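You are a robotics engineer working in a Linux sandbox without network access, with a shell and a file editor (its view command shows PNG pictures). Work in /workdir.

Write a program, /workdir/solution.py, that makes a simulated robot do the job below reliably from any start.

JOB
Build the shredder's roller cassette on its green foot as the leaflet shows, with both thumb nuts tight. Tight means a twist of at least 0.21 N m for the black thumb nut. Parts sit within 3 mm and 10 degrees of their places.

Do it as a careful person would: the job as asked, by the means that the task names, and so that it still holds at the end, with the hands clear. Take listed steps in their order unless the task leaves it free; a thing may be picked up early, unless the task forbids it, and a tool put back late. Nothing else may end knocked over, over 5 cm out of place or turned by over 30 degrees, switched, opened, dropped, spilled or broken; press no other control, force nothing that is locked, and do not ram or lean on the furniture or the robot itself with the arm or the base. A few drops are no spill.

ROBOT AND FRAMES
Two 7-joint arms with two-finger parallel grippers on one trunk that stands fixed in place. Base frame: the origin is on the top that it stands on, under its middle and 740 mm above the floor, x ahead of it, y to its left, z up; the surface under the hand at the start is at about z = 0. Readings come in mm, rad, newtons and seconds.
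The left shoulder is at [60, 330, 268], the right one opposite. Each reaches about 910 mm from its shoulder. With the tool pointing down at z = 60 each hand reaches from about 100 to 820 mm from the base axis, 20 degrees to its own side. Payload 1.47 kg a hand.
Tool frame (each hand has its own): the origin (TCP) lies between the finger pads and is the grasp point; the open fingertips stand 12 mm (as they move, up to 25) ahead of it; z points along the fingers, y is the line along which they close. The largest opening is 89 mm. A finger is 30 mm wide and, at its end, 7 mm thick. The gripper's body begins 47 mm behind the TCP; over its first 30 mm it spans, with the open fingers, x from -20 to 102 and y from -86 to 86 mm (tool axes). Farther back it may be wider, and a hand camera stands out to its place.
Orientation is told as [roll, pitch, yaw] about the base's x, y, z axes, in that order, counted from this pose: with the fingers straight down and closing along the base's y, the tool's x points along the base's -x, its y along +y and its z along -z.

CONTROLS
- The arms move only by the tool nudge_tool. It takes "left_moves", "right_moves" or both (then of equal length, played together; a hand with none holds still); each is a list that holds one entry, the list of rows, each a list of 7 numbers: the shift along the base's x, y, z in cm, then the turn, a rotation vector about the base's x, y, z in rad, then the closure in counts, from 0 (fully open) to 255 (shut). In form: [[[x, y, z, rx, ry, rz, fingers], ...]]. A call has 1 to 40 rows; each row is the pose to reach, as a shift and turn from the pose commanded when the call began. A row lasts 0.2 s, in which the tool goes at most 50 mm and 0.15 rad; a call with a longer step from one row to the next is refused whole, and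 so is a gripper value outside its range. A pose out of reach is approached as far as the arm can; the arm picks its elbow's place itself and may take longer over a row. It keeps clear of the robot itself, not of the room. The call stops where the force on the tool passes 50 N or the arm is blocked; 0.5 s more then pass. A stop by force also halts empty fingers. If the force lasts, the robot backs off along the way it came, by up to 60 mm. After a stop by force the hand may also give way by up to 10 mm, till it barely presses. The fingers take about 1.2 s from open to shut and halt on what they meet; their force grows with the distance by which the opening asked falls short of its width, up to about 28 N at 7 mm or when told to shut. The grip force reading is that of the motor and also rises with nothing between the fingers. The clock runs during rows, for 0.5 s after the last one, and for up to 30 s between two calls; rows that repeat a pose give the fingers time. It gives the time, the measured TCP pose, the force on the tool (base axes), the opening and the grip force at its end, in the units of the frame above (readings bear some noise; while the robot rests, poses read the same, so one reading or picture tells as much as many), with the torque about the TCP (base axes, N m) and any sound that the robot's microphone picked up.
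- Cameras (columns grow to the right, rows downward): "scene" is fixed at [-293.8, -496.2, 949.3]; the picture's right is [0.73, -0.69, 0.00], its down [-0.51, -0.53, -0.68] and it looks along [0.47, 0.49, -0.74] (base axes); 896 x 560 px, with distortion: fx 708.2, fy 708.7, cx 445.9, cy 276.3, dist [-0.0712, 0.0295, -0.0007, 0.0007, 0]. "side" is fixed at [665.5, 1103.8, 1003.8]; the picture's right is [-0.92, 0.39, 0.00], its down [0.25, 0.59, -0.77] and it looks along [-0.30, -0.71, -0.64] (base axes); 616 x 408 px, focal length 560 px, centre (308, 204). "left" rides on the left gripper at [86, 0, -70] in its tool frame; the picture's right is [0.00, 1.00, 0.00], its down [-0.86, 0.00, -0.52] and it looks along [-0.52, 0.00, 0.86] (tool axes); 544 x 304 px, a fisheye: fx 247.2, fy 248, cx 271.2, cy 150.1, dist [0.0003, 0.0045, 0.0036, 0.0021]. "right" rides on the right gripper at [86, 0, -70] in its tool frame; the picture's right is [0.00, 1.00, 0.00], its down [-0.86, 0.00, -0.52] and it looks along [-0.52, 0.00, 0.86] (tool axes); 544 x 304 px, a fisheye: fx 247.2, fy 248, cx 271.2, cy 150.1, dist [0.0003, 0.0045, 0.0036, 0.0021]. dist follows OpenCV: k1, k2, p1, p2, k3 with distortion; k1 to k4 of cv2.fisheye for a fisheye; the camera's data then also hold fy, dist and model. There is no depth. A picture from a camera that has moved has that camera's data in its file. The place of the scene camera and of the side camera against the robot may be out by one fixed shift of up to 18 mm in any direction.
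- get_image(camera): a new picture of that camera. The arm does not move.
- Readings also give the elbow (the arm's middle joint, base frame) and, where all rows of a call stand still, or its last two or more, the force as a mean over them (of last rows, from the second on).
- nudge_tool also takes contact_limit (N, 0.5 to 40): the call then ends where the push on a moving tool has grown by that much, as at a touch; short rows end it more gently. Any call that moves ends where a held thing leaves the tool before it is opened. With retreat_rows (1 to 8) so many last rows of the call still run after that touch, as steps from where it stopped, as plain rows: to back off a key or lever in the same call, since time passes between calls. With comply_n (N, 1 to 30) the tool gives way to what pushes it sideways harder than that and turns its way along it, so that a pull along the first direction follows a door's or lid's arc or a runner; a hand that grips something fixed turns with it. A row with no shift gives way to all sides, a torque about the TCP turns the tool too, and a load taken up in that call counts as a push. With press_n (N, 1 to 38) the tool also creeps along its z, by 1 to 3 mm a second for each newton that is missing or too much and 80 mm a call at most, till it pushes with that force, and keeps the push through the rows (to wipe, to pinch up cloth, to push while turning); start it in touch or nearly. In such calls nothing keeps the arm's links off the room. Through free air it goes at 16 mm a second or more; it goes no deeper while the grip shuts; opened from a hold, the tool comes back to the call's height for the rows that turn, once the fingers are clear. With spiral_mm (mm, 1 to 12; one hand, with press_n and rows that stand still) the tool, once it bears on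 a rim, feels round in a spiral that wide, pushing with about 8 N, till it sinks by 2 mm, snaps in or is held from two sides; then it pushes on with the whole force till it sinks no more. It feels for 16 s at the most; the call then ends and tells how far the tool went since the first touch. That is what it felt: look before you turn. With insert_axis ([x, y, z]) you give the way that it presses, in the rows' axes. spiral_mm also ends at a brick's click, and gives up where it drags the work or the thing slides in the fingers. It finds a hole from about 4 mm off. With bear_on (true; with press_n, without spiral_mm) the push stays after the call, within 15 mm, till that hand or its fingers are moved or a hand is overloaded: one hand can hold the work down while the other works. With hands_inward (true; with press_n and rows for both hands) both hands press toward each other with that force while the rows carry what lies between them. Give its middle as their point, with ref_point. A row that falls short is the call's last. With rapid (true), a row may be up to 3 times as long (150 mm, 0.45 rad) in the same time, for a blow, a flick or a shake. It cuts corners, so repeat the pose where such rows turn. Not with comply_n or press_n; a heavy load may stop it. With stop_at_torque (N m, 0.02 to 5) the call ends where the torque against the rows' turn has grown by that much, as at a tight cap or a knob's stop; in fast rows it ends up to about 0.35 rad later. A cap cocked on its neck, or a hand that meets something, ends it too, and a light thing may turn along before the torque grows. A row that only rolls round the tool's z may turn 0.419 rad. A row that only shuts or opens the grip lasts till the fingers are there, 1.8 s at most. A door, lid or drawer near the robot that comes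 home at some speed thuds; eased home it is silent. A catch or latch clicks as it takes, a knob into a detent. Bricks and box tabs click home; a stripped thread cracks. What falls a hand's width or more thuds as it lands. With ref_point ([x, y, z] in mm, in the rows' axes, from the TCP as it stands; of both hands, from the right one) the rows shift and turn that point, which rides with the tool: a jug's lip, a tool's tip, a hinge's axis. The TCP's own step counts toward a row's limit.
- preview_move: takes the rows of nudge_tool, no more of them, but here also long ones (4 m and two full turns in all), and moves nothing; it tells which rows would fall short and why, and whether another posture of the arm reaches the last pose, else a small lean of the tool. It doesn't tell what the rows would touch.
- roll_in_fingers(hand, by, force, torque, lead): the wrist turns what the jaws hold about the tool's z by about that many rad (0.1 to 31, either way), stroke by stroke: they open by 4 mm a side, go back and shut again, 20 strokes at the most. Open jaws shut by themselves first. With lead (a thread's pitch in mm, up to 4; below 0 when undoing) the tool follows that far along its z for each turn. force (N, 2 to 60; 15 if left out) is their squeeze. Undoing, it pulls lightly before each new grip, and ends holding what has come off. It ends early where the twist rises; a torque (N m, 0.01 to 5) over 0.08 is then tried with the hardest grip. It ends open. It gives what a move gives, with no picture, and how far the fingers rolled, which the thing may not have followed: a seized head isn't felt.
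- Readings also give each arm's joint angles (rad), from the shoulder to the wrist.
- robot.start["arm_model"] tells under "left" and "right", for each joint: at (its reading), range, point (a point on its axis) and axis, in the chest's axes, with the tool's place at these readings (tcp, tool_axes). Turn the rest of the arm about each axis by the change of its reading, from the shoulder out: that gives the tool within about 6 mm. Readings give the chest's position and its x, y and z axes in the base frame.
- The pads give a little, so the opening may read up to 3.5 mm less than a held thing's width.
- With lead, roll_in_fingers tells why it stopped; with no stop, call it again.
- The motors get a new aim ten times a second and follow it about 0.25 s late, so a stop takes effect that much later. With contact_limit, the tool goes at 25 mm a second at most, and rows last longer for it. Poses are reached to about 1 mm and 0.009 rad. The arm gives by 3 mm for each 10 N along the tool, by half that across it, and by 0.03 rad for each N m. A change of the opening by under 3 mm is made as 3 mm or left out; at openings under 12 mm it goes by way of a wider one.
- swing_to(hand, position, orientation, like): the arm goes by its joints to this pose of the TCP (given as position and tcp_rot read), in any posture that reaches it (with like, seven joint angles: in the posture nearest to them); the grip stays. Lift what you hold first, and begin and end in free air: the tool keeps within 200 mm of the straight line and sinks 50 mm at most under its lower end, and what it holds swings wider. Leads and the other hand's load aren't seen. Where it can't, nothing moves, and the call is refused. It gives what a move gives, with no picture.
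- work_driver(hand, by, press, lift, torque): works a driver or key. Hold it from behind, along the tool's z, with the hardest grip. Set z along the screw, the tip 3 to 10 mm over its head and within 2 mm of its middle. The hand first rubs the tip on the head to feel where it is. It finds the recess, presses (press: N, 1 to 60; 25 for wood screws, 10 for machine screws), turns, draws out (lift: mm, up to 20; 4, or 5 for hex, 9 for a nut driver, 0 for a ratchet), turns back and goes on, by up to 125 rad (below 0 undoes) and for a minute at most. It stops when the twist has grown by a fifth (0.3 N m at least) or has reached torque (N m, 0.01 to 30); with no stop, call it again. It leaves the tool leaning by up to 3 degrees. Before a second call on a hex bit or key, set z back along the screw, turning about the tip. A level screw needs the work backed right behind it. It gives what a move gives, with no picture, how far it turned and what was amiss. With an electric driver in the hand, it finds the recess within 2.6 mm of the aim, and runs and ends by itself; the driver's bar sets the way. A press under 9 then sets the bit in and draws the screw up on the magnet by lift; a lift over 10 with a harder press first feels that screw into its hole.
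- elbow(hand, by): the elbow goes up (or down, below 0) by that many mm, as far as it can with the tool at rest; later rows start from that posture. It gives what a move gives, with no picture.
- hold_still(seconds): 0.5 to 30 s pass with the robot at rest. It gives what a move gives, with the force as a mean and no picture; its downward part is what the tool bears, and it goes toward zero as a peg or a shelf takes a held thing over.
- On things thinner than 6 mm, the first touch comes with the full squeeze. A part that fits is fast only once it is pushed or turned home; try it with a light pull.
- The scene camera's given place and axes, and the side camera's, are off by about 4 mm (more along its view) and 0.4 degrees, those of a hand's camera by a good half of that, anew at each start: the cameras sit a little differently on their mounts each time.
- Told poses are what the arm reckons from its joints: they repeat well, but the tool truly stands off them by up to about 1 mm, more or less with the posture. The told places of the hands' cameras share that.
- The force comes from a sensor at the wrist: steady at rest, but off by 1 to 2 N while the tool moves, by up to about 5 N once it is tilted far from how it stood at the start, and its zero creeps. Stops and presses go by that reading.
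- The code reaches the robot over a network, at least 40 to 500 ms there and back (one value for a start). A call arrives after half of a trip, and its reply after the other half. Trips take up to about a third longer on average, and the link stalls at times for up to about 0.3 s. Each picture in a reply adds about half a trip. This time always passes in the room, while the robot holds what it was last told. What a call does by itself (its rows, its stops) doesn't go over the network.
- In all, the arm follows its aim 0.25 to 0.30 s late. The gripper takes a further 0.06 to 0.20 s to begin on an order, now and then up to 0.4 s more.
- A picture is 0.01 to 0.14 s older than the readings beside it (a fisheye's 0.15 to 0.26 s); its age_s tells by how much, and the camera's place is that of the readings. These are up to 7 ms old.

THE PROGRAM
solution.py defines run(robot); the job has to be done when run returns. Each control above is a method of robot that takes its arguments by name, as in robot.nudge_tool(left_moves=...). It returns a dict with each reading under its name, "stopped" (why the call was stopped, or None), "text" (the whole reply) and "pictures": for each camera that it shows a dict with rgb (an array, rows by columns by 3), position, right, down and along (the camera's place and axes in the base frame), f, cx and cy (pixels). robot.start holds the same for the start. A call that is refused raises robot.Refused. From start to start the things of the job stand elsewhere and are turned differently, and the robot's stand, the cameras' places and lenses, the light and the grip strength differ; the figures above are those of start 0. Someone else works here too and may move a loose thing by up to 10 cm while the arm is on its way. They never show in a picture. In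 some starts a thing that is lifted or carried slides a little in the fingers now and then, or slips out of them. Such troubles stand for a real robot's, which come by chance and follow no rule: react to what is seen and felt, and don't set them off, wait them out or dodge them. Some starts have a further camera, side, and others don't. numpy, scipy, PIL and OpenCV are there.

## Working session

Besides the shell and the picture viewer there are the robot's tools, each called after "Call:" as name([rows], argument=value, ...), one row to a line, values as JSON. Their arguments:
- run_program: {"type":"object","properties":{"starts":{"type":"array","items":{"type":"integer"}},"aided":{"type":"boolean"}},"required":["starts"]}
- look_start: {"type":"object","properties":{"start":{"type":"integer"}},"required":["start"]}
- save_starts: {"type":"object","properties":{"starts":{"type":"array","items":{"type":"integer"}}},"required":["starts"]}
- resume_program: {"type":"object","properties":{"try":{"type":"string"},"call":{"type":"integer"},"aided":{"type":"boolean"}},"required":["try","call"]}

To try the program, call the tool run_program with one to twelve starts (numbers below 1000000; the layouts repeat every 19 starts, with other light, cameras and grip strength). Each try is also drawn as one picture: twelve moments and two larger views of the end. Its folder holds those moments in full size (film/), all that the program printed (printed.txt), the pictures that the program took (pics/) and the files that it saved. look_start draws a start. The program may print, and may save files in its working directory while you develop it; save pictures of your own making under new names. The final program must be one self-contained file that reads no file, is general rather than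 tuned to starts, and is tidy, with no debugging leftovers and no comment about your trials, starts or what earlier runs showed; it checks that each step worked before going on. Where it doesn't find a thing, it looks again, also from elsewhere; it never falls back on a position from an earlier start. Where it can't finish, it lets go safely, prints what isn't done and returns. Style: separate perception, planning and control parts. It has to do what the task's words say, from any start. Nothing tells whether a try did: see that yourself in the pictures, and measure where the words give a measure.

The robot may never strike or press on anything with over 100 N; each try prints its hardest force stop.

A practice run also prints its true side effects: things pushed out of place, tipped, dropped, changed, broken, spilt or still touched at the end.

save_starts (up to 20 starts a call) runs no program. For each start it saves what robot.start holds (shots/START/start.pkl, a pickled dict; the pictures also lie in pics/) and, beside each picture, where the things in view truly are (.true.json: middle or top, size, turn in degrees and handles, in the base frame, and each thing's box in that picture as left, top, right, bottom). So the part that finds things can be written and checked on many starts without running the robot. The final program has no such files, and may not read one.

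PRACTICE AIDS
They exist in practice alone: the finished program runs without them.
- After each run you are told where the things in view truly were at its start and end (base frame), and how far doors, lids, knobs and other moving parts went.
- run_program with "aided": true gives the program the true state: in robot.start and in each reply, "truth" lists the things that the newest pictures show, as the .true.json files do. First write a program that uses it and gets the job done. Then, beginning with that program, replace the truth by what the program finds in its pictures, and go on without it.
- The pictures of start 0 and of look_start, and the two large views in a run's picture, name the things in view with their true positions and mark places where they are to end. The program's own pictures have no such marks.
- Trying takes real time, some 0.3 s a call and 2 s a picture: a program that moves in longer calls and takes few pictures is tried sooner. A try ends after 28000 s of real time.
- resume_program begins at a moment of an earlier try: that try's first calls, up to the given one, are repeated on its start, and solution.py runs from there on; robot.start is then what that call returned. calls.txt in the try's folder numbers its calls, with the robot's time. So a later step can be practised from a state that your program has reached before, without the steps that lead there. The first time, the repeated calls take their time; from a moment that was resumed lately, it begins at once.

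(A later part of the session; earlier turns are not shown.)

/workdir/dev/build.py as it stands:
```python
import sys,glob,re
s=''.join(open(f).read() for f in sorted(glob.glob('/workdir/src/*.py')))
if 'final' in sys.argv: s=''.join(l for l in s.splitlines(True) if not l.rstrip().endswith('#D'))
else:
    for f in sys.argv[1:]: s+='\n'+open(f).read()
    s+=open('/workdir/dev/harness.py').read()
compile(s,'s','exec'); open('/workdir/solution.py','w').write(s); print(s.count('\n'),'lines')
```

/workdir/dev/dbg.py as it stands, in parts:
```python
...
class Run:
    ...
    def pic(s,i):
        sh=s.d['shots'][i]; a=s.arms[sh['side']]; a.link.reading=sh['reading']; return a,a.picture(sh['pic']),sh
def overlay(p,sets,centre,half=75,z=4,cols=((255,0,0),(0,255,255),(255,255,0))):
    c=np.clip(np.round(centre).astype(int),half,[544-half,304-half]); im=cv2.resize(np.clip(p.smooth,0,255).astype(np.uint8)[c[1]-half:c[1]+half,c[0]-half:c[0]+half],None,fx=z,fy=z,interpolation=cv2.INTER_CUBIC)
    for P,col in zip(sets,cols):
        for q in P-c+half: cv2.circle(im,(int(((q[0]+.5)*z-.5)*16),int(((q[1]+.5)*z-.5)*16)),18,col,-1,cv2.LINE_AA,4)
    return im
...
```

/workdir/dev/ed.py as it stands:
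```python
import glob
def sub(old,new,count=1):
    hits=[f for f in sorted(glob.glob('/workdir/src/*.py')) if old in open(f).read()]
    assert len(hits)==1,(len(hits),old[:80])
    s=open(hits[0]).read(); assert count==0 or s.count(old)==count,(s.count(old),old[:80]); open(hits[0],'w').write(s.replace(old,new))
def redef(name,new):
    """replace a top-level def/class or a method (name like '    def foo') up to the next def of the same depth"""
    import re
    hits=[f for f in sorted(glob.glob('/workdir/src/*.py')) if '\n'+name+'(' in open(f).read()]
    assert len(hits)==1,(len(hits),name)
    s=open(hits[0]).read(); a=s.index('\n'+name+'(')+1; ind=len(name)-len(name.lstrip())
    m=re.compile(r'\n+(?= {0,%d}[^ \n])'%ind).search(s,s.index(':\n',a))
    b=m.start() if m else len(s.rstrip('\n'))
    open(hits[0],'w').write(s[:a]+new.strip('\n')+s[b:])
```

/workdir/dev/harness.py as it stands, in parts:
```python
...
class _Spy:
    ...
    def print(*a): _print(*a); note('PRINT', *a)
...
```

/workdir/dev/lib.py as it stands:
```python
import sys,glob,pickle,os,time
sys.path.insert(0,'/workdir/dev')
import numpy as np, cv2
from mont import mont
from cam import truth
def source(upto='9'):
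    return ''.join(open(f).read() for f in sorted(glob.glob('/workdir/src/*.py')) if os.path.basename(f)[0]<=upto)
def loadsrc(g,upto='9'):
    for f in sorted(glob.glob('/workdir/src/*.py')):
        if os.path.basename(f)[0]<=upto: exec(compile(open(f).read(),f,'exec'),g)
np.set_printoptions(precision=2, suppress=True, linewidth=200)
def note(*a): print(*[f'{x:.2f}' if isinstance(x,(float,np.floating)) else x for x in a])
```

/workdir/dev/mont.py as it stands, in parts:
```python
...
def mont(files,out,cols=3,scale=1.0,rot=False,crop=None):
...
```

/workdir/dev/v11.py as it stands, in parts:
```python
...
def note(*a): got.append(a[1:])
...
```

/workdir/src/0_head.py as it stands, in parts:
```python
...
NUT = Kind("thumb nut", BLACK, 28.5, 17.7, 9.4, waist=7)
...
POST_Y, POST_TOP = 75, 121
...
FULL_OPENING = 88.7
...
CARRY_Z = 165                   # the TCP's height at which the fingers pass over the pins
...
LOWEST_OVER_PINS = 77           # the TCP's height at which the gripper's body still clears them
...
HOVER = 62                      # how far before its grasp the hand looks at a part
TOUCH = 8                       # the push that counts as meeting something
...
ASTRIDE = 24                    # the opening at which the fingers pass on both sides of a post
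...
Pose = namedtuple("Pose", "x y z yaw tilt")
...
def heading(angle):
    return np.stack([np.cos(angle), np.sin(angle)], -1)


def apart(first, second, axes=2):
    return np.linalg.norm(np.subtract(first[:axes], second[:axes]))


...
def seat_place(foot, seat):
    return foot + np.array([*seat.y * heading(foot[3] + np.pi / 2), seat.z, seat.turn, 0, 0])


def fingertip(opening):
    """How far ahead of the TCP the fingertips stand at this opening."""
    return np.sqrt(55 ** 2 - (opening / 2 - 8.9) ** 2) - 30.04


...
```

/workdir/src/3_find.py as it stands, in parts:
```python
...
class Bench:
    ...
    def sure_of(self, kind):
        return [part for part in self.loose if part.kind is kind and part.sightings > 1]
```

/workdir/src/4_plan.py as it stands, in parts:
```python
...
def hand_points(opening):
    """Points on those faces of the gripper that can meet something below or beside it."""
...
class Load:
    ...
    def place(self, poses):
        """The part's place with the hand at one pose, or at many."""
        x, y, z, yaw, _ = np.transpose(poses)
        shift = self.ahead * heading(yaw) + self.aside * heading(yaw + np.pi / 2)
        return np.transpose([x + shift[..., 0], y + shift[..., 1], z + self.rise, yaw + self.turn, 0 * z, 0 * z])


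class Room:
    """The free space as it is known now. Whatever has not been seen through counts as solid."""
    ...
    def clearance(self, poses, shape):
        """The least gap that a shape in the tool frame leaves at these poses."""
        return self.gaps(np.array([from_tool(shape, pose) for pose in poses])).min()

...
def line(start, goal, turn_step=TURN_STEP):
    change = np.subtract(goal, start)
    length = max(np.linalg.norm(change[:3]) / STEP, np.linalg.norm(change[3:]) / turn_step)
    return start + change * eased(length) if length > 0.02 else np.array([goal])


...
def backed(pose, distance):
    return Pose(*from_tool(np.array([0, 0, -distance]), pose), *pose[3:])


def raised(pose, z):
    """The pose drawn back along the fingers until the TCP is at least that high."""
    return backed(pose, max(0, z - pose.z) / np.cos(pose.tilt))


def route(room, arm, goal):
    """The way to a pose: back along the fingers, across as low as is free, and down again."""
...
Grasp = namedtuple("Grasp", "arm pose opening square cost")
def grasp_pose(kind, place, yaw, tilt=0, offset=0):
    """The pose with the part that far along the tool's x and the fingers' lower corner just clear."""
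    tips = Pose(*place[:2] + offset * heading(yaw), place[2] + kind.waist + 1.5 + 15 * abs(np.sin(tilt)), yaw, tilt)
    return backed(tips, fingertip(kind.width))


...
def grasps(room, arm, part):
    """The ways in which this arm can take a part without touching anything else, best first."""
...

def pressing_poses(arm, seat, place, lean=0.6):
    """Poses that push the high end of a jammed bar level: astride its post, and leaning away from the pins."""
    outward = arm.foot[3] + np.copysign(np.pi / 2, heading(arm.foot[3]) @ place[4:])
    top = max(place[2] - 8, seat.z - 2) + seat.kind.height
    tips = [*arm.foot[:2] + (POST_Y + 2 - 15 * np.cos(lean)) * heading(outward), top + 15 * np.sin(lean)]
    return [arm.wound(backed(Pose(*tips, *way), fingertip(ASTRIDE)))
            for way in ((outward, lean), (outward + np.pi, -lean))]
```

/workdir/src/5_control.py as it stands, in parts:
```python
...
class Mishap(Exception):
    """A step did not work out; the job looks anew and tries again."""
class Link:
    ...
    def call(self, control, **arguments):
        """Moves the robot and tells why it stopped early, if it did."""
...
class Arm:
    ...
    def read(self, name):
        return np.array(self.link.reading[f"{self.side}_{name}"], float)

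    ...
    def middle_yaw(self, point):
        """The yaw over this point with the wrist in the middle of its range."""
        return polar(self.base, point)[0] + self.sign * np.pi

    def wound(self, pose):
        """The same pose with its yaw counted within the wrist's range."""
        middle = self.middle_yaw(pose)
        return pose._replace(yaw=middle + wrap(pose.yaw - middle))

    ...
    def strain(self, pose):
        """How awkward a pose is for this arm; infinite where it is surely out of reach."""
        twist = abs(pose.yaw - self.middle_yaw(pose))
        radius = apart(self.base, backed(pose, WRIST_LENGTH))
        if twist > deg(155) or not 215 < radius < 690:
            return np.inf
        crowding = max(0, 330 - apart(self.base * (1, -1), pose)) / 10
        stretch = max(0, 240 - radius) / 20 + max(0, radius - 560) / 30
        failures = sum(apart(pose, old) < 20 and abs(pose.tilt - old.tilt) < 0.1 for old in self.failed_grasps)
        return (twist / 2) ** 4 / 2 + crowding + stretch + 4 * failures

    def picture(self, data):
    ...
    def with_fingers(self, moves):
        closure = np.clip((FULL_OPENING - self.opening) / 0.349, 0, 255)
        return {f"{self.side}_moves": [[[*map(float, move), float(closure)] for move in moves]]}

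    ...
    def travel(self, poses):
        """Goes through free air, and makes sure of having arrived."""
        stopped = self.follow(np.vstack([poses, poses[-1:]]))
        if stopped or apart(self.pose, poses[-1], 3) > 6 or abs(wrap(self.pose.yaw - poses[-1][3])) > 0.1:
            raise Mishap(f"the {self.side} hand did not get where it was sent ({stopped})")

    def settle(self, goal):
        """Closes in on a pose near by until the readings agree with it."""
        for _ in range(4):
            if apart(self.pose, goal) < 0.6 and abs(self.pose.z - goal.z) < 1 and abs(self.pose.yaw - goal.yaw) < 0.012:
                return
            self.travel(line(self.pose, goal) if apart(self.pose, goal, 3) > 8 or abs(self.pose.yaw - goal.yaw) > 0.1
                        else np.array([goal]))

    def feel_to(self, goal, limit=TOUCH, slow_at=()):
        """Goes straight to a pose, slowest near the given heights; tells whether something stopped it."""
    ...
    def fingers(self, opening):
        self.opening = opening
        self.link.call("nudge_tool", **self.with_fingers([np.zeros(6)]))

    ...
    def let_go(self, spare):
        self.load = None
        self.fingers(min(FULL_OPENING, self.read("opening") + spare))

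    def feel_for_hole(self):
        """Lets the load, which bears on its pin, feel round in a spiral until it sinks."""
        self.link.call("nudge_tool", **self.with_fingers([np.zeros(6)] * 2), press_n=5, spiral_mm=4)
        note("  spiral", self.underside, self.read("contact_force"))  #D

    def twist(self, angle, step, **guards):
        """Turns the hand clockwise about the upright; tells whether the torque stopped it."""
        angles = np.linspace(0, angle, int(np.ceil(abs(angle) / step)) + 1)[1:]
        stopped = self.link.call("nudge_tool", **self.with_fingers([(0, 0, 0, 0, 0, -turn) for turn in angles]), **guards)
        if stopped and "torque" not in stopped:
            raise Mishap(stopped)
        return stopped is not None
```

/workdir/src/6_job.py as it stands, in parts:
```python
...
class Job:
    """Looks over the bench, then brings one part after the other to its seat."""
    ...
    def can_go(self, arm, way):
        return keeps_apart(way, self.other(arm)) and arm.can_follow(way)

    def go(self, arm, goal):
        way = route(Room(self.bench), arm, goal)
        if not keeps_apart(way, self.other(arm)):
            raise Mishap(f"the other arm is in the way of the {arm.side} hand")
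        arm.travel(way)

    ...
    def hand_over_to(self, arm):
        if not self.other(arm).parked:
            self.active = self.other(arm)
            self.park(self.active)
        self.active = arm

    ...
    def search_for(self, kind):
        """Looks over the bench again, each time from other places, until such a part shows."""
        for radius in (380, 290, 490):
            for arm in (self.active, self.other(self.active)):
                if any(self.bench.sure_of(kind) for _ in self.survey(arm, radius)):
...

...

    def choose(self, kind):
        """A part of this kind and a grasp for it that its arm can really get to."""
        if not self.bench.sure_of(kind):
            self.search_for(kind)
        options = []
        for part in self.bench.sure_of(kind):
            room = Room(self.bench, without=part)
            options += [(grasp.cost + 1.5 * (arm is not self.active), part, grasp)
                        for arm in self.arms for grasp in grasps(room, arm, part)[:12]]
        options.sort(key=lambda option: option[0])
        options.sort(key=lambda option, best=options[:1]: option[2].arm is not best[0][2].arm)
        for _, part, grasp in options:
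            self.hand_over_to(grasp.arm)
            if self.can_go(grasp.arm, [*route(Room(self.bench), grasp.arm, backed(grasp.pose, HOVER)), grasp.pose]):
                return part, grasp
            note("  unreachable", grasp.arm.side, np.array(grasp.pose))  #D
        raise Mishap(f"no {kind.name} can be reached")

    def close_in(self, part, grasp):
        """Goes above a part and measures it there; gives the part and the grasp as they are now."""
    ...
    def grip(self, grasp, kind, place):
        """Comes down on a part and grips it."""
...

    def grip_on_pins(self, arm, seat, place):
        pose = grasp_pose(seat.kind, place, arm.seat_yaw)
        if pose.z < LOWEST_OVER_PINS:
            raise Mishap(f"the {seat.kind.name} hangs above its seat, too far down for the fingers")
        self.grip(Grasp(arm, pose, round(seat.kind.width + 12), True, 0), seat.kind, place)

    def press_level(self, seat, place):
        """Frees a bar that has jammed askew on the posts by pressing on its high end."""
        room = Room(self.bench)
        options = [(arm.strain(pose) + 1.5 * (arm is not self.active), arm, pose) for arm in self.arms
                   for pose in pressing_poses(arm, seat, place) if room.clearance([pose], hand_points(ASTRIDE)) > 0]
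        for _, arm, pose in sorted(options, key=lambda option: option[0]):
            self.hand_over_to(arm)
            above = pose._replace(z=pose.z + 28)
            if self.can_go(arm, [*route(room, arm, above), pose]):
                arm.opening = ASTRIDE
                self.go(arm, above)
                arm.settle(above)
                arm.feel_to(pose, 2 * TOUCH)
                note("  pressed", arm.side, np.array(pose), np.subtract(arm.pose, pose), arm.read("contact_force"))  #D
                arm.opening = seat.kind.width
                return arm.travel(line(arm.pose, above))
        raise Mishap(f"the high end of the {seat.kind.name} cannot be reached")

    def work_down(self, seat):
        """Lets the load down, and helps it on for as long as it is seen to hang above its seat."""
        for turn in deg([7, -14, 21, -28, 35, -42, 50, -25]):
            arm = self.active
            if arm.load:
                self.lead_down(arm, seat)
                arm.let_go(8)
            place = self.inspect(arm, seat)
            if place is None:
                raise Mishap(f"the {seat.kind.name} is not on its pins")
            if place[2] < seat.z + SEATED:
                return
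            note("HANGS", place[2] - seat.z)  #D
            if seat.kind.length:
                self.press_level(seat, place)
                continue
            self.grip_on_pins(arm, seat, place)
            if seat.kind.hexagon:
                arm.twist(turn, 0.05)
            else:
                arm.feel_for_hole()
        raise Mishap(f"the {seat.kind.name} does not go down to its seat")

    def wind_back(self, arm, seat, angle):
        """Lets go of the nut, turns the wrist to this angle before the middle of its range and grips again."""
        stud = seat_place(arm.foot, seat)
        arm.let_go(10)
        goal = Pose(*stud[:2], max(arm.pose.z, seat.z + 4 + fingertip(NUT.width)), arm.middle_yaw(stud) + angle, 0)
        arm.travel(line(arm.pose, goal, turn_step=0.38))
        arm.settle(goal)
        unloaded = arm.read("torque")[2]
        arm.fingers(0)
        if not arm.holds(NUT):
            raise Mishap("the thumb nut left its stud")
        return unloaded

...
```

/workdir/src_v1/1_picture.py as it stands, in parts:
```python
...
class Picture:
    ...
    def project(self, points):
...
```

```bash
cd /workdir/dev && python3 - <<'E'
from dbg import *
r=Run('027_start13'); ims=[]
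for i in (87,91):
    a,p,sh=r.pic(i); t=[t for t in sh['truth'] if 'bush' in t['name']]; print(t)
    ims.append(overlay(p,[],p.project(np.array([467,105,9.])),half=45,z=5))
for run,i in (('027_start7',24),('027_start9',29)):
    r=Run(run); a,p,sh=r.pic(i); ims.append(overlay(p,[],p.project(np.array([*a.foot[:2],30.])),half=64,z=3.516))
mont(ims,'/workdir/tmp/a.png',4,0.9)
E
```

```text
[]
[]
```

View /workdir/tmp/a.png

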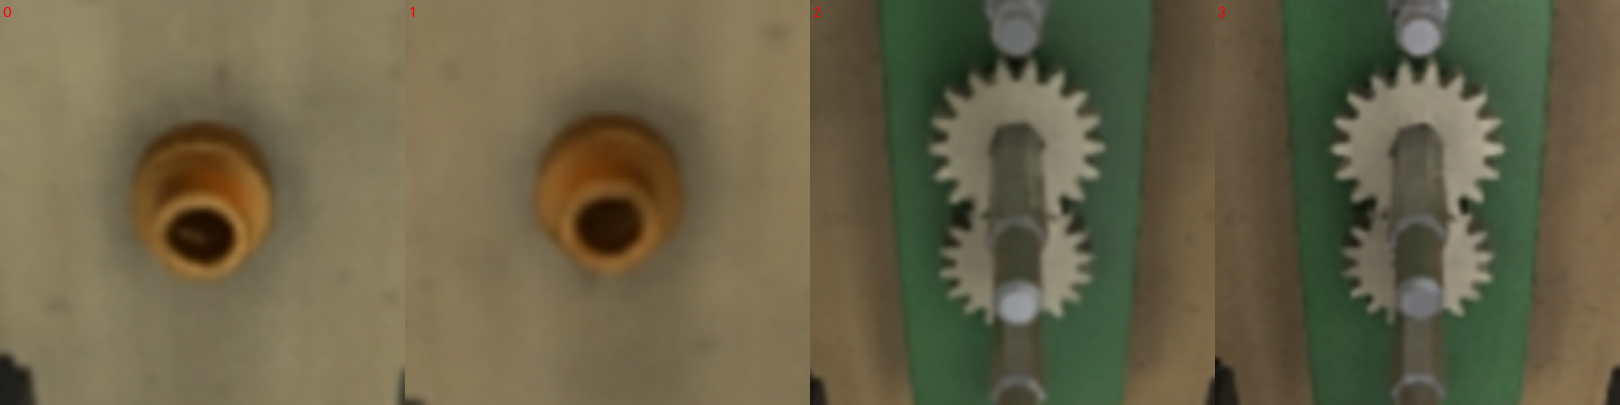

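```bash
cd /workdir/dev && cat > e4.py <<'E'
from ed import *
redef('def pressing_poses','''
def leaning_poses(arm, tips, outward, lean, opening):
    """The two poses with the fingertips at a point and the hand leaning in a direction."""
    return [arm.wound(backed(Pose(*tips, *way), fingertip(opening)))
            for way in ((outward, lean), (outward + np.pi, -lean))]


def pressing_poses(arm, seat, place):
    """Poses that push the high end of a jammed bar level: astride its post, and leaning away from the pins."""
    outward = arm.foot[3] + np.copysign(np.pi / 2, heading(arm.foot[3]) @ place[4:])
    top = max(place[2] - 8, seat.z - 2) + seat.kind.height
    tips = [*arm.foot[:2] + (POST_Y - 10) * heading(outward), top + 8.5]
    return leaning_poses(arm, tips, outward, 0.6, ASTRIDE)


def rubbing_poses(arm, seat, place):
    """Poses that rest the fingertips on the rim of a round part, from either side of the row of pins."""
    reach, top = max(25, seat.kind.width / 2 + 6), place[2] + seat.kind.height - 4
    return [pose for outward in arm.foot[3] + np.array([0, np.pi])
            for pose in leaning_poses(arm, [*place[:2] + reach * heading(outward), top], outward, 0.3, 0)]
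''')
redef('    def press_level','''
    def touch(self, poses_for, opening, limit):
        """Brings the fingertips of either hand down on the work at one of several poses; gives that arm."""
        room = Room(self.bench)
        options = [(arm.strain(pose) + 1.5 * (arm is not self.active), arm, pose) for arm in self.arms
                   for pose in poses_for(arm) if room.clearance([pose], hand_points(opening)) > 0]
        for _, arm, pose in sorted(options, key=lambda option: option[0]):
            self.hand_over_to(arm)
            above = pose._replace(z=pose.z + 28)
            if self.can_go(arm, [*route(room, arm, above), pose]):
                arm.opening = opening
                self.go(arm, above)
                arm.settle(above)
                arm.feel_to(pose, limit)
                note("  touched", arm.side, np.array(pose), np.subtract(arm.pose, pose), arm.read("contact_force"))  #D
                return arm
        raise Mishap("the part that hangs on the pins cannot be reached")

    def help_down(self, seat, place, turn):
        """Helps a part that hangs above its seat.

        A bar has jammed askew and is pressed level. A round part is gripped and turned or felt into
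        place; too far down for that, as a gear on its mate's teeth is, it is rubbed round in its play.
        """
        arm = self.active
        if seat.kind.length:
            arm = self.touch(partial(pressing_poses, seat=seat, place=place), ASTRIDE, 2 * TOUCH)
        elif grasp_pose(seat.kind, place, 0).z < LOWEST_OVER_PINS:
            arm = self.touch(partial(rubbing_poses, seat=seat, place=place), 0, TOUCH / 2)
            arm.rub(np.sign(turn) * heading(arm.pose.yaw + np.pi / 2))
        else:
            self.grip_on_pins(arm, seat, place)
            return arm.twist(turn, 0.05) if seat.kind.hexagon else arm.feel_for_hole()
        arm.travel(line(arm.pose, arm.pose._replace(z=arm.pose.z + 20)))
        arm.travel(line(arm.pose, raised(arm.pose, CARRY_Z)))
        arm.opening = FULL_OPENING
''')
redef('    def grip_on_pins','''
    def grip_on_pins(self, arm, seat, place):
        pose = grasp_pose(seat.kind, place, arm.seat_yaw)
        self.grip(Grasp(arm, pose, round(seat.kind.width + 12), True, 0), seat.kind, place)
''')
sub('''            if seat.kind.length:
                self.press_level(seat, place)
                continue
            self.grip_on_pins(arm, seat, place)
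            if seat.kind.hexagon:
                arm.twist(turn, 0.05)
            else:
                arm.feel_for_hole()
''','''            self.help_down(seat, place, turn)
''')
sub('''    def twist(self, angle''','''    def rub(self, direction):
        """Wipes the fingertips lightly to and fro over what they touch."""
        shifts = 0.35 * np.sin(np.linspace(0, 2.5 * np.pi, 21)[1:])
        self.link.call("nudge_tool", **self.with_fingers([(*shift * direction, 0, 0, 0, 0) for shift in shifts]), press_n=4)
        note("  rubbed", np.array(self.pose), self.read("contact_force"))  #D

    def twist(self, angle''')
redef('    def choose','''
    def choose(self, kind):
        """A part of this kind and a grasp for it that its arm can really get to."""
        if not self.bench.sure_of(kind):
            self.search_for(kind)
        rooms = [(part, Room(self.bench, without=part)) for part in self.bench.sure_of(kind)]
        for _ in range(12):
            options = [(grasp.cost + 1.5 * (arm is not self.active), part, grasp)
                       for (part, room), arm in product(rooms, self.arms) for grasp in grasps(room, arm, part)]
            if not options:
                break
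            _, part, grasp = min(options, key=lambda option: option[0])
            self.hand_over_to(grasp.arm)
            if self.can_go(grasp.arm, [*route(Room(self.bench), grasp.arm, backed(grasp.pose, HOVER)), grasp.pose]):
                return part, grasp
            grasp.arm.failed_grasps.append(grasp.pose)
            note("  unreachable", grasp.arm.side, np.array(grasp.pose))  #D
        raise Mishap(f"no {kind.name} can be reached")
''')
sub('''        failures = sum(apart(pose, old) < 20 and abs(pose.tilt - old.tilt) < 0.1 for old in self.failed_grasps)
        return (twist / 2) ** 4 / 2 + crowding + stretch + 4 * failures
''','''        failures = sum(2 + np.cos(pose.yaw - old.yaw) for old in self.failed_grasps
                       if apart(pose, old) < 20 and abs(pose.tilt - old.tilt) < 0.1)
        return (twist / 2) ** 4 / 2 + crowding + stretch + 2 * failures
''')
E
python3 e4.py
cat > x_nut.py <<'E'
_leaflet = leaflet
def leaflet(): s=_leaflet(); return [s[13], s[16]]
def _tighten(self, arm, seat):
    stud = seat_place(arm.foot, seat); R=self.link.robot
    def nut():
        out=R.get_image(camera=arm.side); return [(t['centre'],t['yaw']) for t in out['truth'] if 'nut' in t['name'] and apart(t['centre'],stud)<8]
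    def regrip(dz=0,dx=0,tilt=0):
        arm.let_go(10)
        yaw=arm.middle_yaw(stud)+0.5
        goal=Pose(*stud[:2]+dx*heading(yaw), seat.z+4+dz+fingertip(NUT.width), yaw, tilt)
        arm.travel(line(arm.pose,goal,turn_step=.38)); arm.settle(goal)
        u=arm.read('torque')[2]; arm.fingers(0); return u
    def series(name,u,n=14,step=0.045,shift=None,ref=True):
        if shift is not None:
            self.link.call('nudge_tool',**arm.with_fingers([(*shift(arm.pose.yaw)/10,0,0,0)]*2))
        seen=[];F=[]
        for _ in range(n):
            d=[*(stud[:2]-arm.pose[:2]),0] if shift is None else [0,0,0]
            self.link.call('nudge_tool',**arm.with_fingers([(0,0,0,0,0,-step)]),ref_point=[float(v) for v in d])
            f=arm.read('contact_force'); r=np.array([*(stud[:2]-arm.pose[:2]),0])/1000
            seen.append(arm.read('torque')[2]-u-np.cross(r,f)[2]); F.append(f)
        note('EXP',name,'max %.2f mean %.2f'%(max(seen),np.mean(seen[2:])),np.array(seen),'F',np.mean(F,0),arm.read('gripper_force'),arm.read('opening'),nut())
    note('EXP start',nut())
    series('base',regrip())
    series('high4',regrip(dz=4))
    series('high8',regrip(dz=8))
    series('low-2',regrip(dz=-2))
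    series('dx7',regrip(dx=7))
    series('dx11',regrip(dx=11))
    series('side2',regrip(),shift=lambda y:np.array([*3*heading(y+np.pi/2),0]))
    series('side5',regrip(),shift=lambda y:np.array([*6*heading(y+np.pi/2),0]))
    series('down',regrip(dz=2),shift=lambda y:np.array([0,0,-2.]))
    series('tilt',regrip(dz=4,tilt=.3))
    series('step.15',regrip(),n=10,step=.15)
    for step in (0.05,0.4):
        res=[]
        for lim in (.19,.22,.25,.28,.31,.35):
            u=regrip(); res.append((lim,arm.twist(1.6,step,stop_at_torque=lim)))
            if not res[-1][1]: break
        note('EXP dyn',step,res,nut())
    regrip(); arm.let_go(8)
    try:
        out=R.roll_in_fingers(hand=arm.side,by=1.5,force=60,torque=0.4,lead=1.25); self.link.reading=out
        note('EXP roll',out['text'][:700].replace('\n',' | '),nut())
    except Exception as e: note('EXP roll',e)
    arm.opening=40
    series('base',regrip())
    series('undo',regrip(),n=14,step=-0.03)
    arm.let_go(10)
Job.tighten=_tighten
E
cd ..; python3 dev/build.py dev/x_nut.py
```

```text
1602 lines
```

Call:
run_program(starts=[5,2], aided=true)

```text
start 5: the program ran to its end; ended at 1042 s after 726 calls; force stops 0; side effects: none; picture: runs/028_start5/film.png
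truly, at the start (base frame, mm): cream gear middle [434.0, 398.0, 6.0], turned 132.0 degrees; cream gear middle [244.0, 457.0, 6.0], turned -157.0 degrees; black gear cover middle [171.0, -43.0, 4.0], turned 6.0 degrees; ribbed steel ring middle [556.0, 412.0, 6.0], turned 172.0 degrees; blue spacer middle [479.0, -68.0, 6.0], turned 16.0 degrees; ribbed steel ring middle [392.0, -110.0, 6.0], turned -102.0 degrees; blue spacer middle [116.0, -257.0, 6.0], turned 13.0 degrees; ribbed steel ring middle [254.0, 326.0, 6.0], turned 60.0 degrees; blue spacer middle [507.0, 5.0, 6.0], turned -171.0 degrees; ribbed steel ring middle [153.0, 152.0, 6.0], turned 119.0 degrees; blue spacer middle [434.0, -221.0, 6.0], turned 122.0 degrees; ribbed steel ring middle [366.0, 235.0, 6.0], turned 134.0 degrees; blue spacer middle [378.0, -357.0, 6.0], turned -155.0 degrees; green end plate middle [551.0, -286.0, 5.0], turned 107.0 degrees; bronze bush middle [224.0, 35.0, 9.0], turned -76.0 degrees; bronze bush middle [411.0, 77.0, 9.0], turned 169.0 degrees
truly, at the end (base frame, mm): cream gear middle [434.0, 398.0, 6.0], turned 132.0 degrees; cream gear middle [244.0, 457.0, 6.0], turned -157.0 degrees; black gear cover middle [171.0, -43.0, 4.0], turned 6.0 degrees; ribbed steel ring middle [556.0, 412.0, 6.0], turned 172.0 degrees; blue spacer middle [479.0, -68.0, 6.0], turned 16.0 degrees; ribbed steel ring middle [392.0, -110.0, 6.0], turned -102.0 degrees; blue spacer middle [116.0, -257.0, 6.0], turned 13.0 degrees; ribbed steel ring middle [254.0, 326.0, 6.0], turned 60.0 degrees; blue spacer middle [507.0, 5.0, 6.0], turned -171.0 degrees; ribbed steel ring middle [153.0, 152.0, 6.0], turned 119.0 degrees; blue spacer middle [434.0, -221.0, 6.0], turned 122.0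 degrees; ribbed steel ring middle [366.0, 235.0, 6.0], turned 134.0 degrees; blue spacer middle [378.0, -357.0, 6.0], turned -155.0 degrees; green end plate middle [330.0, 50.0, 101.0], turned 90.0 degrees; bronze bush middle [224.0, 35.0, 9.0], turned -76.0 degrees; bronze bush middle [411.0, 77.0, 9.0], turned 169.0 degrees
Trying again, as the robot refused a move (row 2 steps farther than a row can; nothing moved).
Trying again, as the robot refused a move (row 2 steps farther than a row can; nothing moved).
Trying again, as the robot refused a move (row 2 steps farther than a row can; nothing moved).
Trying again, as the robot refused a move (row 2 steps farther than a row can; nothing moved).
Trying again, as the robot refused a move (row 2 steps farther than a row can; nothing moved).
Trying again, as the robot refused a move (row 2 steps farther than a row can; nothing moved).
Trying again, as the robot refused a move (row 2 steps farther than a row can; nothing moved).
Trying again, as the robot refused a move (row 2 steps farther than a row can; nothing moved).
Not done, as the thumb nut could not be seated. Still to be fitted: thumb nut.
sim 1041 s, real 1207 s, cpu 63 s, 726 calls, 83 pics

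start 2: the program ran to its end; ended at 857 s after 684 calls; force stops 0; side effects: none; picture: runs/028_start2/film.png
truly, at the start (base frame, mm): cream gear middle [215.0, 315.0, 6.0], turned 169.0 degrees; cream gear middle [192.0, 532.0, 6.0], turned -143.0 degrees; black gear cover middle [120.0, -93.0, 4.0], turned -91.0 degrees; ribbed steel ring middle [104.0, 484.0, 6.0], turned 30.0 degrees; blue spacer middle [228.0, -161.0, 6.0], turned -35.0 degrees; ribbed steel ring middle [348.0, 302.0, 6.0], turned 157.0 degrees; blue spacer middle [399.0, 64.0, 6.0], turned 70.0 degrees; ribbed steel ring middle [401.0, 499.0, 6.0], turned -55.0 degrees; blue spacer middle [233.0, -352.0, 6.0], turned 145.0 degrees; ribbed steel ring middle [394.0, 412.0, 6.0], turned 90.0 degrees; blue spacer middle [276.0, -106.0, 6.0], turned 168.0 degrees; ribbed steel ring middle [197.0, 161.0, 6.0], turned 45.0 degrees; blue spacer middle [510.0, -163.0, 6.0], turned -90.0 degrees; green end plate middle [377.0, -162.0, 5.0], turned -87.0 degrees; bronze bush middle [248.0, -19.0, 9.0], turned 105.0 degrees; bronze bush middle [203.0, -13.0, 9.0], turned 71.0 degrees
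truly, at the end (base frame, mm): cream gear middle [215.0, 315.0, 6.0], turned 169.0 degrees; cream gear middle [192.0, 532.0, 6.0], turned -143.0 degrees; black gear cover middle [120.0, -93.0, 4.0], turned -91.0 degrees; ribbed steel ring middle [104.0, 484.0, 6.0], turned 30.0 degrees; blue spacer middle [228.0, -161.0, 6.0], turned -35.0 degrees; ribbed steel ring middle [348.0, 302.0, 6.0], turned 157.0 degrees; blue spacer middle [399.0, 64.0, 6.0], turned 70.0 degrees; ribbed steel ring middle [401.0, 499.0, 6.0], turned -55.0 degrees; blue spacer middle [233.0, -352.0, 6.0], turned 145.0 degrees; ribbed steel ring middle [394.0, 412.0, 6.0], turned 90.0 degrees; blue spacer middle [276.0, -106.0, 6.0], turned 168.0 degrees; ribbed steel ring middle [197.0, 161.0, 6.0], turned 45.0 degrees; blue spacer middle [510.0, -163.0, 6.0], turned -90.0 degrees; green end plate middle [280.0, 100.0, 101.0], turned -90.0 degrees; bronze bush middle [248.0, -19.0, 9.0], turned 105.0 degrees; bronze bush middle [203.0, -13.0, 9.0], turned 71.0 degrees
Trying again, as the robot refused a move (row 2 steps farther than a row can; nothing moved).
Trying again, as the robot refused a move (row 2 steps farther than a row can; nothing moved).
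Trying again, as the robot refused a move (row 2 steps farther than a row can; nothing moved).
Trying again, as the robot refused a move (row 2 steps farther than a row can; nothing moved).
Trying again, as the robot refused a move (row 2 steps farther than a row can; nothing moved).
Trying again, as the robot refused a move (row 2 steps farther than a row can; nothing moved).
Trying again, as the robot refused a move (row 2 steps farther than a row can; nothing moved).
Trying again, as the robot refused a move (row 2 steps farther than a row can; nothing moved).
Not done, as the thumb nut could not be seated. Still to be fitted: thumb nut.
sim 857 s, real 1027 s, cpu 60 s, 684 calls, 80 pics
```

```bash
cd /workdir; for s in 5 2; do grep -h "EXP\|PRINT" runs/028_start$s/log.txt | sed 's/  */ /g' | cut -c1-620; done
```

```text
EXP start []
EXP base max 0.20 mean 0.14 [0.18 0.17 0.2 0.2 0.15 0.12 0.12 0.15 0.15 0.16 0.1 0.11 0.11 0.16] F [-3.26 0.23 -0.21] 23.1 27.6 []
EXP high4 max 0.17 mean 0.12 [0.15 0.17 0.15 0.16 0.15 0.09 0.1 0.12 0.14 0.13 0.1 0.06 0.1 0.14] F [-3.41 0.07 0.04] 22.9 27.6 []
EXP high8 max 0.20 mean 0.15 [0.16 0.17 0.2 0.2 0.18 0.13 0.11 0.12 0.16 0.19 0.11 0.14 0.13 0.16] F [-3.28 0.3 0.3 ] 23.5 27.6 []
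PRINT Trying again, as the robot refused a move (row 2 steps farther than a row can; nothing moved).
EXP start []
EXP base max 0.24 mean 0.15 [0.15 0.24 0.23 0.2 0.17 0.12 0.09 0.14 0.16 0.16 0.18 0.1 0.11 0.13] F [-3.19 -0.08 0.11] 23.0 27.6 []
EXP high4 max 0.17 mean 0.12 [0.14 0.15 0.16 0.17 0.14 0.1 0.11 0.11 0.08 0.15 0.1 0.12 0.12 0.12] F [-3.51 0.2 0.3 ] 22.7 27.6 []
EXP high8 max 0.18 mean 0.13 [0.13 0.14 0.18 0.14 0.13 0.13 0.1 0.12 0.14 0.17 0.12 0.11 0.11 0.08] F [-3.53 0.36 0.04] 22.3 27.6 []
PRINT Trying again, as the robot refused a move (row 2 steps farther than a row can; nothing moved).
EXP start []
EXP base max 0.19 mean 0.14 [0.09 0.16 0.19 0.19 0.18 0.12 0.11 0.12 0.12 0.16 0.12 0.11 0.07 0.12] F [-3.6 0.26 -0.2 ] 22.8 27.6 []
EXP high4 max 0.17 mean 0.11 [0.12 0.13 0.09 0.17 0.15 0.11 0.02 0.11 0.11 0.12 0.12 0.09 0.08 0.12] F [-3.89 0.7 -0.07] 22.5 27.6 []
EXP high8 max 0.21 mean 0.15 [0.14 0.17 0.18 0.21 0.19 0.15 0.11 0.12 0.14 0.12 0.16 0.12 0.09 0.15] F [-3.68 0.48 0.14] 22.3 27.6 []
PRINT Trying again, as the robot refused a move (row 2 steps farther than a row can; nothing moved).
EXP start []
EXP base max 0.20 mean 0.14 [0.1 0.14 0.18 0.18 0.2 0.12 0.09 0.1 0.13 0.12 0.17 0.12 0.09 0.12] F [-3.57 0.44 -0.18] 22.8 27.6 []
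EXP high4 max 0.17 mean 0.12 [0.13 0.14 0.11 0.17 0.16 0.15 0.1 0.11 0.07 0.14 0.14 0.14 0.05 0.1 ] F [-3.38 0.46 -0.24] 22.9 27.6 []
EXP high8 max 0.18 mean 0.13 [0.18 0.15 0.16 0.18 0.07 0.15 0.11 0.09 0.12 0.12 0.16 0.12 0.09 0.12] F [-3.49 0.28 -0.21] 23.3 28.0 []
PRINT Trying again, as the robot refused a move (row 2 steps farther than a row can; nothing moved).
EXP start []
EXP base max 0.20 mean 0.15 [0.18 0.14 0.2 0.19 0.18 0.16 0.12 0.11 0.11 0.13 0.14 0.13 0.15 0.12] F [-3.48 0.4 -0.48] 23.0 27.6 []
EXP high4 max 0.17 mean 0.12 [0.15 0.12 0.16 0.17 0.13 0.13 0.06 0.08 0.11 0.12 0.15 0.12 0.12 0.1 ] F [-3.2 0.46 -0.46] 23.3 28.0 []
EXP high8 max 0.19 mean 0.12 [0.16 0.13 0.14 0.19 0.13 0.15 0.13 0. 0.11 0.13 0.16 0.04 0.12 0.09] F [-3.35 0.56 -0.22] 22.8 28.0 []
PRINT Trying again, as the robot refused a move (row 2 steps farther than a row can; nothing moved).
EXP start []
EXP base max 0.22 mean 0.15 [0.22 0.05 0.18 0.19 0.18 0.13 0.14 0.11 0.1 0.14 0.17 0.17 0.11 0.11] F [-3.35 -0.1 -0.52] 22.8 27.6 []
EXP high4 max 0.19 mean 0.12 [0.15 0.12 0.16 0.14 0.19 0.14 0.14 0.07 0.11 0.07 0.13 0.1 0.11 0.1 ] F [-3.23 0.47 -0.4 ] 22.4 28.0 []
EXP high8 max 0.18 mean 0.12 [ 0.17 0.13 0.15 0.18 0.17 0.18 0.13 0.04 0.11 0.12 0.14 -0.04 0.11 0.1 ] F [-3.5 0.26 -0.4 ] 22.7 28.0 []
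PRINT Trying again, as the robot refused a move (row 2 steps farther than a row can; nothing moved).
EXP start []
EXP base max 0.20 mean 0.14 [0.17 0.14 0.17 0.2 0.14 0.18 0.11 0.12 0.12 0.14 0.13 0.16 0.16 0.1 ] F [-3.47 0.75 -0.61] 22.8 27.6 []
EXP high4 max 0.20 mean 0.13 [0.15 0.09 0.12 0.16 0.2 0.16 0.13 0.08 0.1 0.1 0.15 0.14 0.11 0.1 ] F [-3.36 0.64 -0.15] 22.0 28.0 []
EXP high8 max 0.19 mean 0.12 [0.1 0.08 0.16 0.16 0.19 0.14 0.13 0.04 0.07 0.1 0.15 0.1 0.09 0.07] F [-3.15 0.69 -0.19] 22.8 28.0 []
PRINT Trying again, as the robot refused a move (row 2 steps farther than a row can; nothing moved).
EXP start []
EXP base max 0.22 mean 0.15 [0.22 0.19 0.14 0.19 0.18 0.19 0.17 0.07 0.12 0.13 0.16 0.17 0.17 0.11] F [-3.74 0.81 -0.51] 23.0 27.6 []
EXP high4 max 0.19 mean 0.13 [0.07 0.14 0.14 0.12 0.15 0.19 0.14 0.09 0.1 0.1 0.1 0.17 0.15 0.1 ] F [-1.94 0.23 -0.33] 23.4 28.0 []
EXP high8 max 0.17 mean 0.12 [0.16 0.14 0.14 0.17 0.14 0.17 0.12 0.08 0.1 0.11 0.09 0.16 0.11 0.08] F [-3.67 0.59 -0.2 ] 23.0 28.0 []
PRINT Trying again, as the robot refused a move (row 2 steps farther than a row can; nothing moved).
PRINT Not done, as the thumb nut could not be seated. Still to be fitted: thumb nut.
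PRINT sim 1041 s, real 1207 s, cpu 63 s, 726 calls, 83 pics
EXP start []
EXP base max 0.24 mean 0.17 [0.2 0.21 0.21 0.14 0.13 0.12 0.2 0.24 0.03 0.12 0.18 0.21 0.22 0.21] F [-0.77 -0.8 -0.16] 27.7 28.0 []
EXP high4 max 0.24 mean 0.17 [0.15 0.21 0.16 0.12 0.11 0.16 0.17 0.21 0.17 0.16 0.2 0.19 0.24 0.14] F [-2.79 -0.59 0.91] 27.3 28.0 []
EXP high8 max 0.22 mean 0.14 [0.15 0.16 0.15 0.04 0.08 0.14 0.12 0.2 0.19 0.1 0.16 0.15 0.14 0.22] F [-2.57 -0.18 0.87] 28.5 28.0 []
PRINT Trying again, as the robot refused a move (row 2 steps farther than a row can; nothing moved).
EXP start []
EXP base max 0.24 mean 0.16 [ 0.17 0.18 0.16 0.18 0.12 0.15 0.2 0.19 0.24 0.17 0.13 0.17 -0.01 0.2 ] F [-2.41 -0.64 0.31] 27.5 28.0 []
EXP high4 max 0.21 mean 0.16 [0.13 0.15 0.16 0.17 0.11 0.16 0.13 0.1 0.2 0.17 0.14 0.2 0.21 0.2 ] F [-3.03 -0.36 0.59] 27.8 28.0 []
EXP high8 max 0.24 mean 0.18 [0.13 0.18 0.14 0.16 0.06 0.16 0.14 0.23 0.2 0.22 0.16 0.18 0.24 0.23] F [-3.22 -0.64 0.78] 27.7 28.0 []
PRINT Trying again, as the robot refused a move (row 2 steps farther than a row can; nothing moved).
EXP start []
EXP base max 0.22 mean 0.17 [0.15 0.19 0.16 0.16 0.1 0.14 0.15 0.19 0.2 0.2 0.14 0.17 0.13 0.22] F [-2.86 -0.67 0.44] 27.7 27.6 []
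EXP high4 max 0.22 mean 0.16 [0.11 0.16 0.15 0.15 0.1 0.12 0.12 0.2 0.18 0.18 0.15 0.17 0.22 0.22] F [-2.16 -0.56 0.86] 27.9 28.0 []
EXP high8 max 0.25 mean 0.18 [0.16 0.17 0.21 0.11 0.1 0.13 0.14 0.2 0.25 0.18 0.2 0.19 0.21 0.22] F [-2.67 -0.49 1.2 ] 27.8 28.0 []
PRINT Trying again, as the robot refused a move (row 2 steps farther than a row can; nothing moved).
EXP start []
EXP base max 0.25 mean 0.18 [0.14 0.16 0.2 0.17 0.15 0.12 0.15 0.2 0.25 0.2 0.19 0.17 0.19 0.17] F [-2.84 -0.96 0.69] 27.8 27.6 []
EXP high4 max 0.21 mean 0.17 [0.14 0.14 0.14 0.15 0.12 0.12 0.15 0.17 0.21 0.17 0.17 0.17 0.19 0.2 ] F [-2.98 -0.94 1.36] 28.2 28.0 []
EXP high8 max 0.22 mean 0.17 [0.15 0.16 0.16 0.16 0.13 0.09 0.17 0.17 0.2 0.18 0.19 0.17 0.22 0.2 ] F [-3.17 -1.32 1.46] 27.8 27.6 []
PRINT Trying again, as the robot refused a move (row 2 steps farther than a row can; nothing moved).
EXP start []
EXP base max 0.26 mean 0.19 [0.12 0.15 0.18 0.2 0.22 0.09 0.13 0.16 0.18 0.26 0.26 0.14 0.2 0.19] F [-1.74 -0.96 -0.01] 27.7 27.6 []
PRINT Trying again, as the robot refused a move (row 2 steps farther than a row can; nothing moved).
EXP start []
EXP base max 0.24 mean 0.17 [0.14 0.14 0.15 0.16 0.14 0.12 0.07 0.15 0.21 0.24 0.2 0.15 0.19 0.21] F [-3.21 -0.89 0.91] 28.4 27.6 []
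EXP high4 max 0.21 mean 0.16 [0.12 0.14 0.16 0.11 0.15 0.11 0.14 0.16 0.21 0.21 0.18 0.15 0.17 0.2 ] F [-3.42 -0.86 1.39] 28.3 27.6 []
EXP high8 max 0.21 mean 0.16 [0.13 0.14 0.15 0.16 0.1 0.1 0.14 0.18 0.21 0.19 0.19 0.15 0.19 0.18] F [-3.31 -0.82 1.49] 28.0 27.6 []
PRINT Trying again, as the robot refused a move (row 2 steps farther than a row can; nothing moved).
EXP start []
EXP base max 0.20 mean 0.16 [0.07 0.15 0.17 0.15 0.11 0.12 0.15 0.14 0.19 0.2 0.2 0.15 0.18 0.19] F [-3.28 -0.49 1.38] 27.7 27.6 []
EXP high4 max 0.20 mean 0.16 [0.13 0.12 0.14 0.19 0.14 0.11 0.11 0.16 0.15 0.17 0.2 0.14 0.17 0.2 ] F [-3.09 -0.64 1.22] 27.9 27.6 []
EXP high8 max 0.24 mean 0.17 [0.09 0.08 0.12 0.2 0.14 0.15 0.13 0.17 0.17 0.24 0.18 0.2 0.15 0.19] F [-1.7 -0.73 1.23] 27.5 27.6 []
PRINT Trying again, as the robot refused a move (row 2 steps farther than a row can; nothing moved).
EXP start []
EXP base max 0.23 mean 0.15 [0.11 0.14 0.16 0.21 0.17 0.14 0.11 0.16 0.12 0.23 0.08 0.17 0.06 0.17] F [-2.45 -1.19 0.6 ] 27.4 27.6 []
EXP high4 max 0.23 mean 0.16 [0.1 0.12 0.13 0.18 0.14 0.1 0.09 0.17 0.2 0.23 0.16 0.15 0.17 0.18] F [-3.51 -0.79 1.74] 28.2 27.6 []
EXP high8 max 0.21 mean 0.17 [0.13 0.14 0.16 0.18 0.09 0.13 0.11 0.15 0.19 0.21 0.21 0.18 0.18 0.2 ] F [-3.5 -1.39 1.69] 28.1 27.6 []
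PRINT Trying again, as the robot refused a move (row 2 steps farther than a row can; nothing moved).
PRINT Not done, as the thumb nut could not be seated. Still to be fitted: thumb nut.
PRINT sim 857 s, real 1027 s, cpu 60 s, 684 calls, 80 pics
```

```bash
cd /workdir/dev && python3 - <<'E'
from ed import *
sub('''        arm.travel(line(arm.pose, goal, turn_step=0.38))
''','''        arm.travel(line(arm.pose, arm.pose._replace(yaw=goal.yaw), turn_step=0.38))
''')
s=open('x_nut.py').read()
s=s.replace("arm.travel(line(arm.pose,goal,turn_step=.38))","arm.travel(line(arm.pose,goal))").replace("    series('high4',regrip(dz=4))\n    series('high8',regrip(dz=8))\n","")
s=s.replace("Job.tighten=_tighten","""def _t(self,arm,seat):
    try: _tighten(self,arm,seat)
    except Mishap as e: note('EXP failed',e)
Job.tighten=_t""").replace("np.array(seen),'F',np.mean(F,0),arm.read('gripper_force'),arm.read('opening'),nut())","(np.array(seen)*100).round().astype(int),'F',np.mean(F,0).round(),arm.read('gripper_force'),arm.read('opening'))")
open('x_nut.py','w').write(s)
E
cd ..; python3 dev/build.py dev/x_nut.py
```

```text
1603 lines
```

Call:
run_program(starts=[5], aided=true)

```text
start 5: the program ran to its end; ended at 663 s after 379 calls; force stops 0; side effects: none; picture: runs/029_start5/film.png
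truly, at the start (base frame, mm): cream gear middle [434.0, 398.0, 6.0], turned 132.0 degrees; cream gear middle [244.0, 457.0, 6.0], turned -157.0 degrees; black gear cover middle [171.0, -43.0, 4.0], turned 6.0 degrees; ribbed steel ring middle [556.0, 412.0, 6.0], turned 172.0 degrees; blue spacer middle [479.0, -68.0, 6.0], turned 16.0 degrees; ribbed steel ring middle [392.0, -110.0, 6.0], turned -102.0 degrees; blue spacer middle [116.0, -257.0, 6.0], turned 13.0 degrees; ribbed steel ring middle [254.0, 326.0, 6.0], turned 60.0 degrees; blue spacer middle [507.0, 5.0, 6.0], turned -171.0 degrees; ribbed steel ring middle [153.0, 152.0, 6.0], turned 119.0 degrees; blue spacer middle [434.0, -221.0, 6.0], turned 122.0 degrees; ribbed steel ring middle [366.0, 235.0, 6.0], turned 134.0 degrees; blue spacer middle [378.0, -357.0, 6.0], turned -155.0 degrees; green end plate middle [551.0, -286.0, 5.0], turned 107.0 degrees; bronze bush middle [224.0, 35.0, 9.0], turned -76.0 degrees; bronze bush middle [411.0, 77.0, 9.0], turned 169.0 degrees
truly, at the end (base frame, mm): cream gear middle [434.0, 398.0, 6.0], turned 132.0 degrees; cream gear middle [244.0, 457.0, 6.0], turned -157.0 degrees; black gear cover middle [171.0, -43.0, 4.0], turned 6.0 degrees; ribbed steel ring middle [556.0, 412.0, 6.0], turned 172.0 degrees; blue spacer middle [479.0, -68.0, 6.0], turned 16.0 degrees; ribbed steel ring middle [392.0, -110.0, 6.0], turned -102.0 degrees; blue spacer middle [116.0, -257.0, 6.0], turned 13.0 degrees; ribbed steel ring middle [254.0, 326.0, 6.0], turned 60.0 degrees; blue spacer middle [507.0, 5.0, 6.0], turned -171.0 degrees; ribbed steel ring middle [153.0, 152.0, 6.0], turned 119.0 degrees; blue spacer middle [434.0, -221.0, 6.0], turned 122.0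 degrees; ribbed steel ring middle [366.0, 235.0, 6.0], turned 134.0 degrees; blue spacer middle [378.0, -357.0, 6.0], turned -155.0 degrees; green end plate middle [330.0, 50.0, 101.0], turned 90.0 degrees; bronze bush middle [224.0, 35.0, 9.0], turned -76.0 degrees; bronze bush middle [411.0, 77.0, 9.0], turned 169.0 degrees
The cassette is built and both thumb nuts are tight.
sim 663 s, real 745 s, cpu 34 s, 379 calls, 34 pics
```

```bash
cd /workdir; grep -h "EXP" runs/029_start5/log.txt | sed 's/  */ /g' | cut -c1-720 | head -20
```

```text
EXP start []
EXP base max 0.22 mean 0.16 [ 2 14 22 21 17 17 12 14 13 17 18 16 13 12] F [-3. 0. -0.] 22.5 27.6
EXP low-2 max 0.19 mean 0.14 [13 18 19 19 16 11 13 11 9 18 11 12 11 12] F [-3. 0. -0.] 23.2 27.6
EXP dx7 max 0.20 mean 0.13 [13 15 18 20 11 14 10 11 15 8 13 13 10 11] F [-3. 0. -0.] 22.5 27.6
EXP dx11 max 0.20 mean 0.13 [15 17 18 20 17 15 10 11 12 13 16 4 11 13] F [-3. 0. 0.] 23.2 27.6
EXP side2 max 0.19 mean 0.13 [17 16 15 19 15 16 8 11 14 11 11 13 7 13] F [-6. 1. 0.] 22.7 27.6
EXP side5 max 0.22 mean 0.15 [22 15 18 19 21 18 14 7 12 13 17 13 13 12] F [-10. -0. 1.] 23.1 27.6
EXP down max 0.20 mean 0.14 [15 14 19 20 20 16 11 11 5 14 17 7 20 13] F [-4. 1. 2.] 23.2 27.6
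EXP tilt max 0.22 mean 0.14 [17 17 22 12 20 14 10 8 14 16 14 12 13 13] F [-4. 0. -0.] 23.0 27.6
EXP step.15 max 0.18 mean 0.11 [18 10 12 8 18 15 7 12 10 6] F [-3. 1. -0.] 23.1 27.6
EXP dyn 0.05 [(0.19, True), (0.22, True), (0.25, True), (0.28, False)] []
EXP dyn 0.40 [(0.19, True), (0.22, True), (0.25, False)] []
EXP roll time: 608.9 | left_position: [277.6, 640.7, 400.6] | left_tcp_rot: [0.002, 0.1, -2.183] | left_contact_force: [0.3, -0.1, -0.8] | left_mean force: [0.25, -0.09, -0.82] | left_torque: [0.01, 0.06, 0.0] | left_opening: 88.8 | left_gripper_force: 0.1 | left_joint angles: [-0.756, -0.396, -0.155, 1.955, -0.065, 1.48, 0.059] | left_elbow: [7.0, 290.9, 558.0] | right_position: [331.5, 124.1, 134.1] | right_tcp_rot: [-0.001, -0.002, -3.116] | right_contact_force: [-0.5, 0.2, -0.3] | right_mean force: [-0.5, 0.09, -0.28] | right_torque: [-0.04, -0.12, 0.0] | right_opening: 41.6 | right_gripper_force: 0.1 | right_joint angles: [0.752, 0.312, 0.304, 1.939, -0.113, 0.906, 1.084] | right_elbow: [149.9, -224.8, 531
EXP base max 0.19 mean 0.16 [18 19 19 19 18 19 18 13 10 14 18 15 17 12] F [-3. 1. -0.] 22.8 28.0
EXP undo max -0.09 mean -0.18 [ -9 -11 -17 -19 -13 -22 -24 -20 -17 -13 -15 -17 -17 -21] F [-3. 0. -0.] 22.9 27.6
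```

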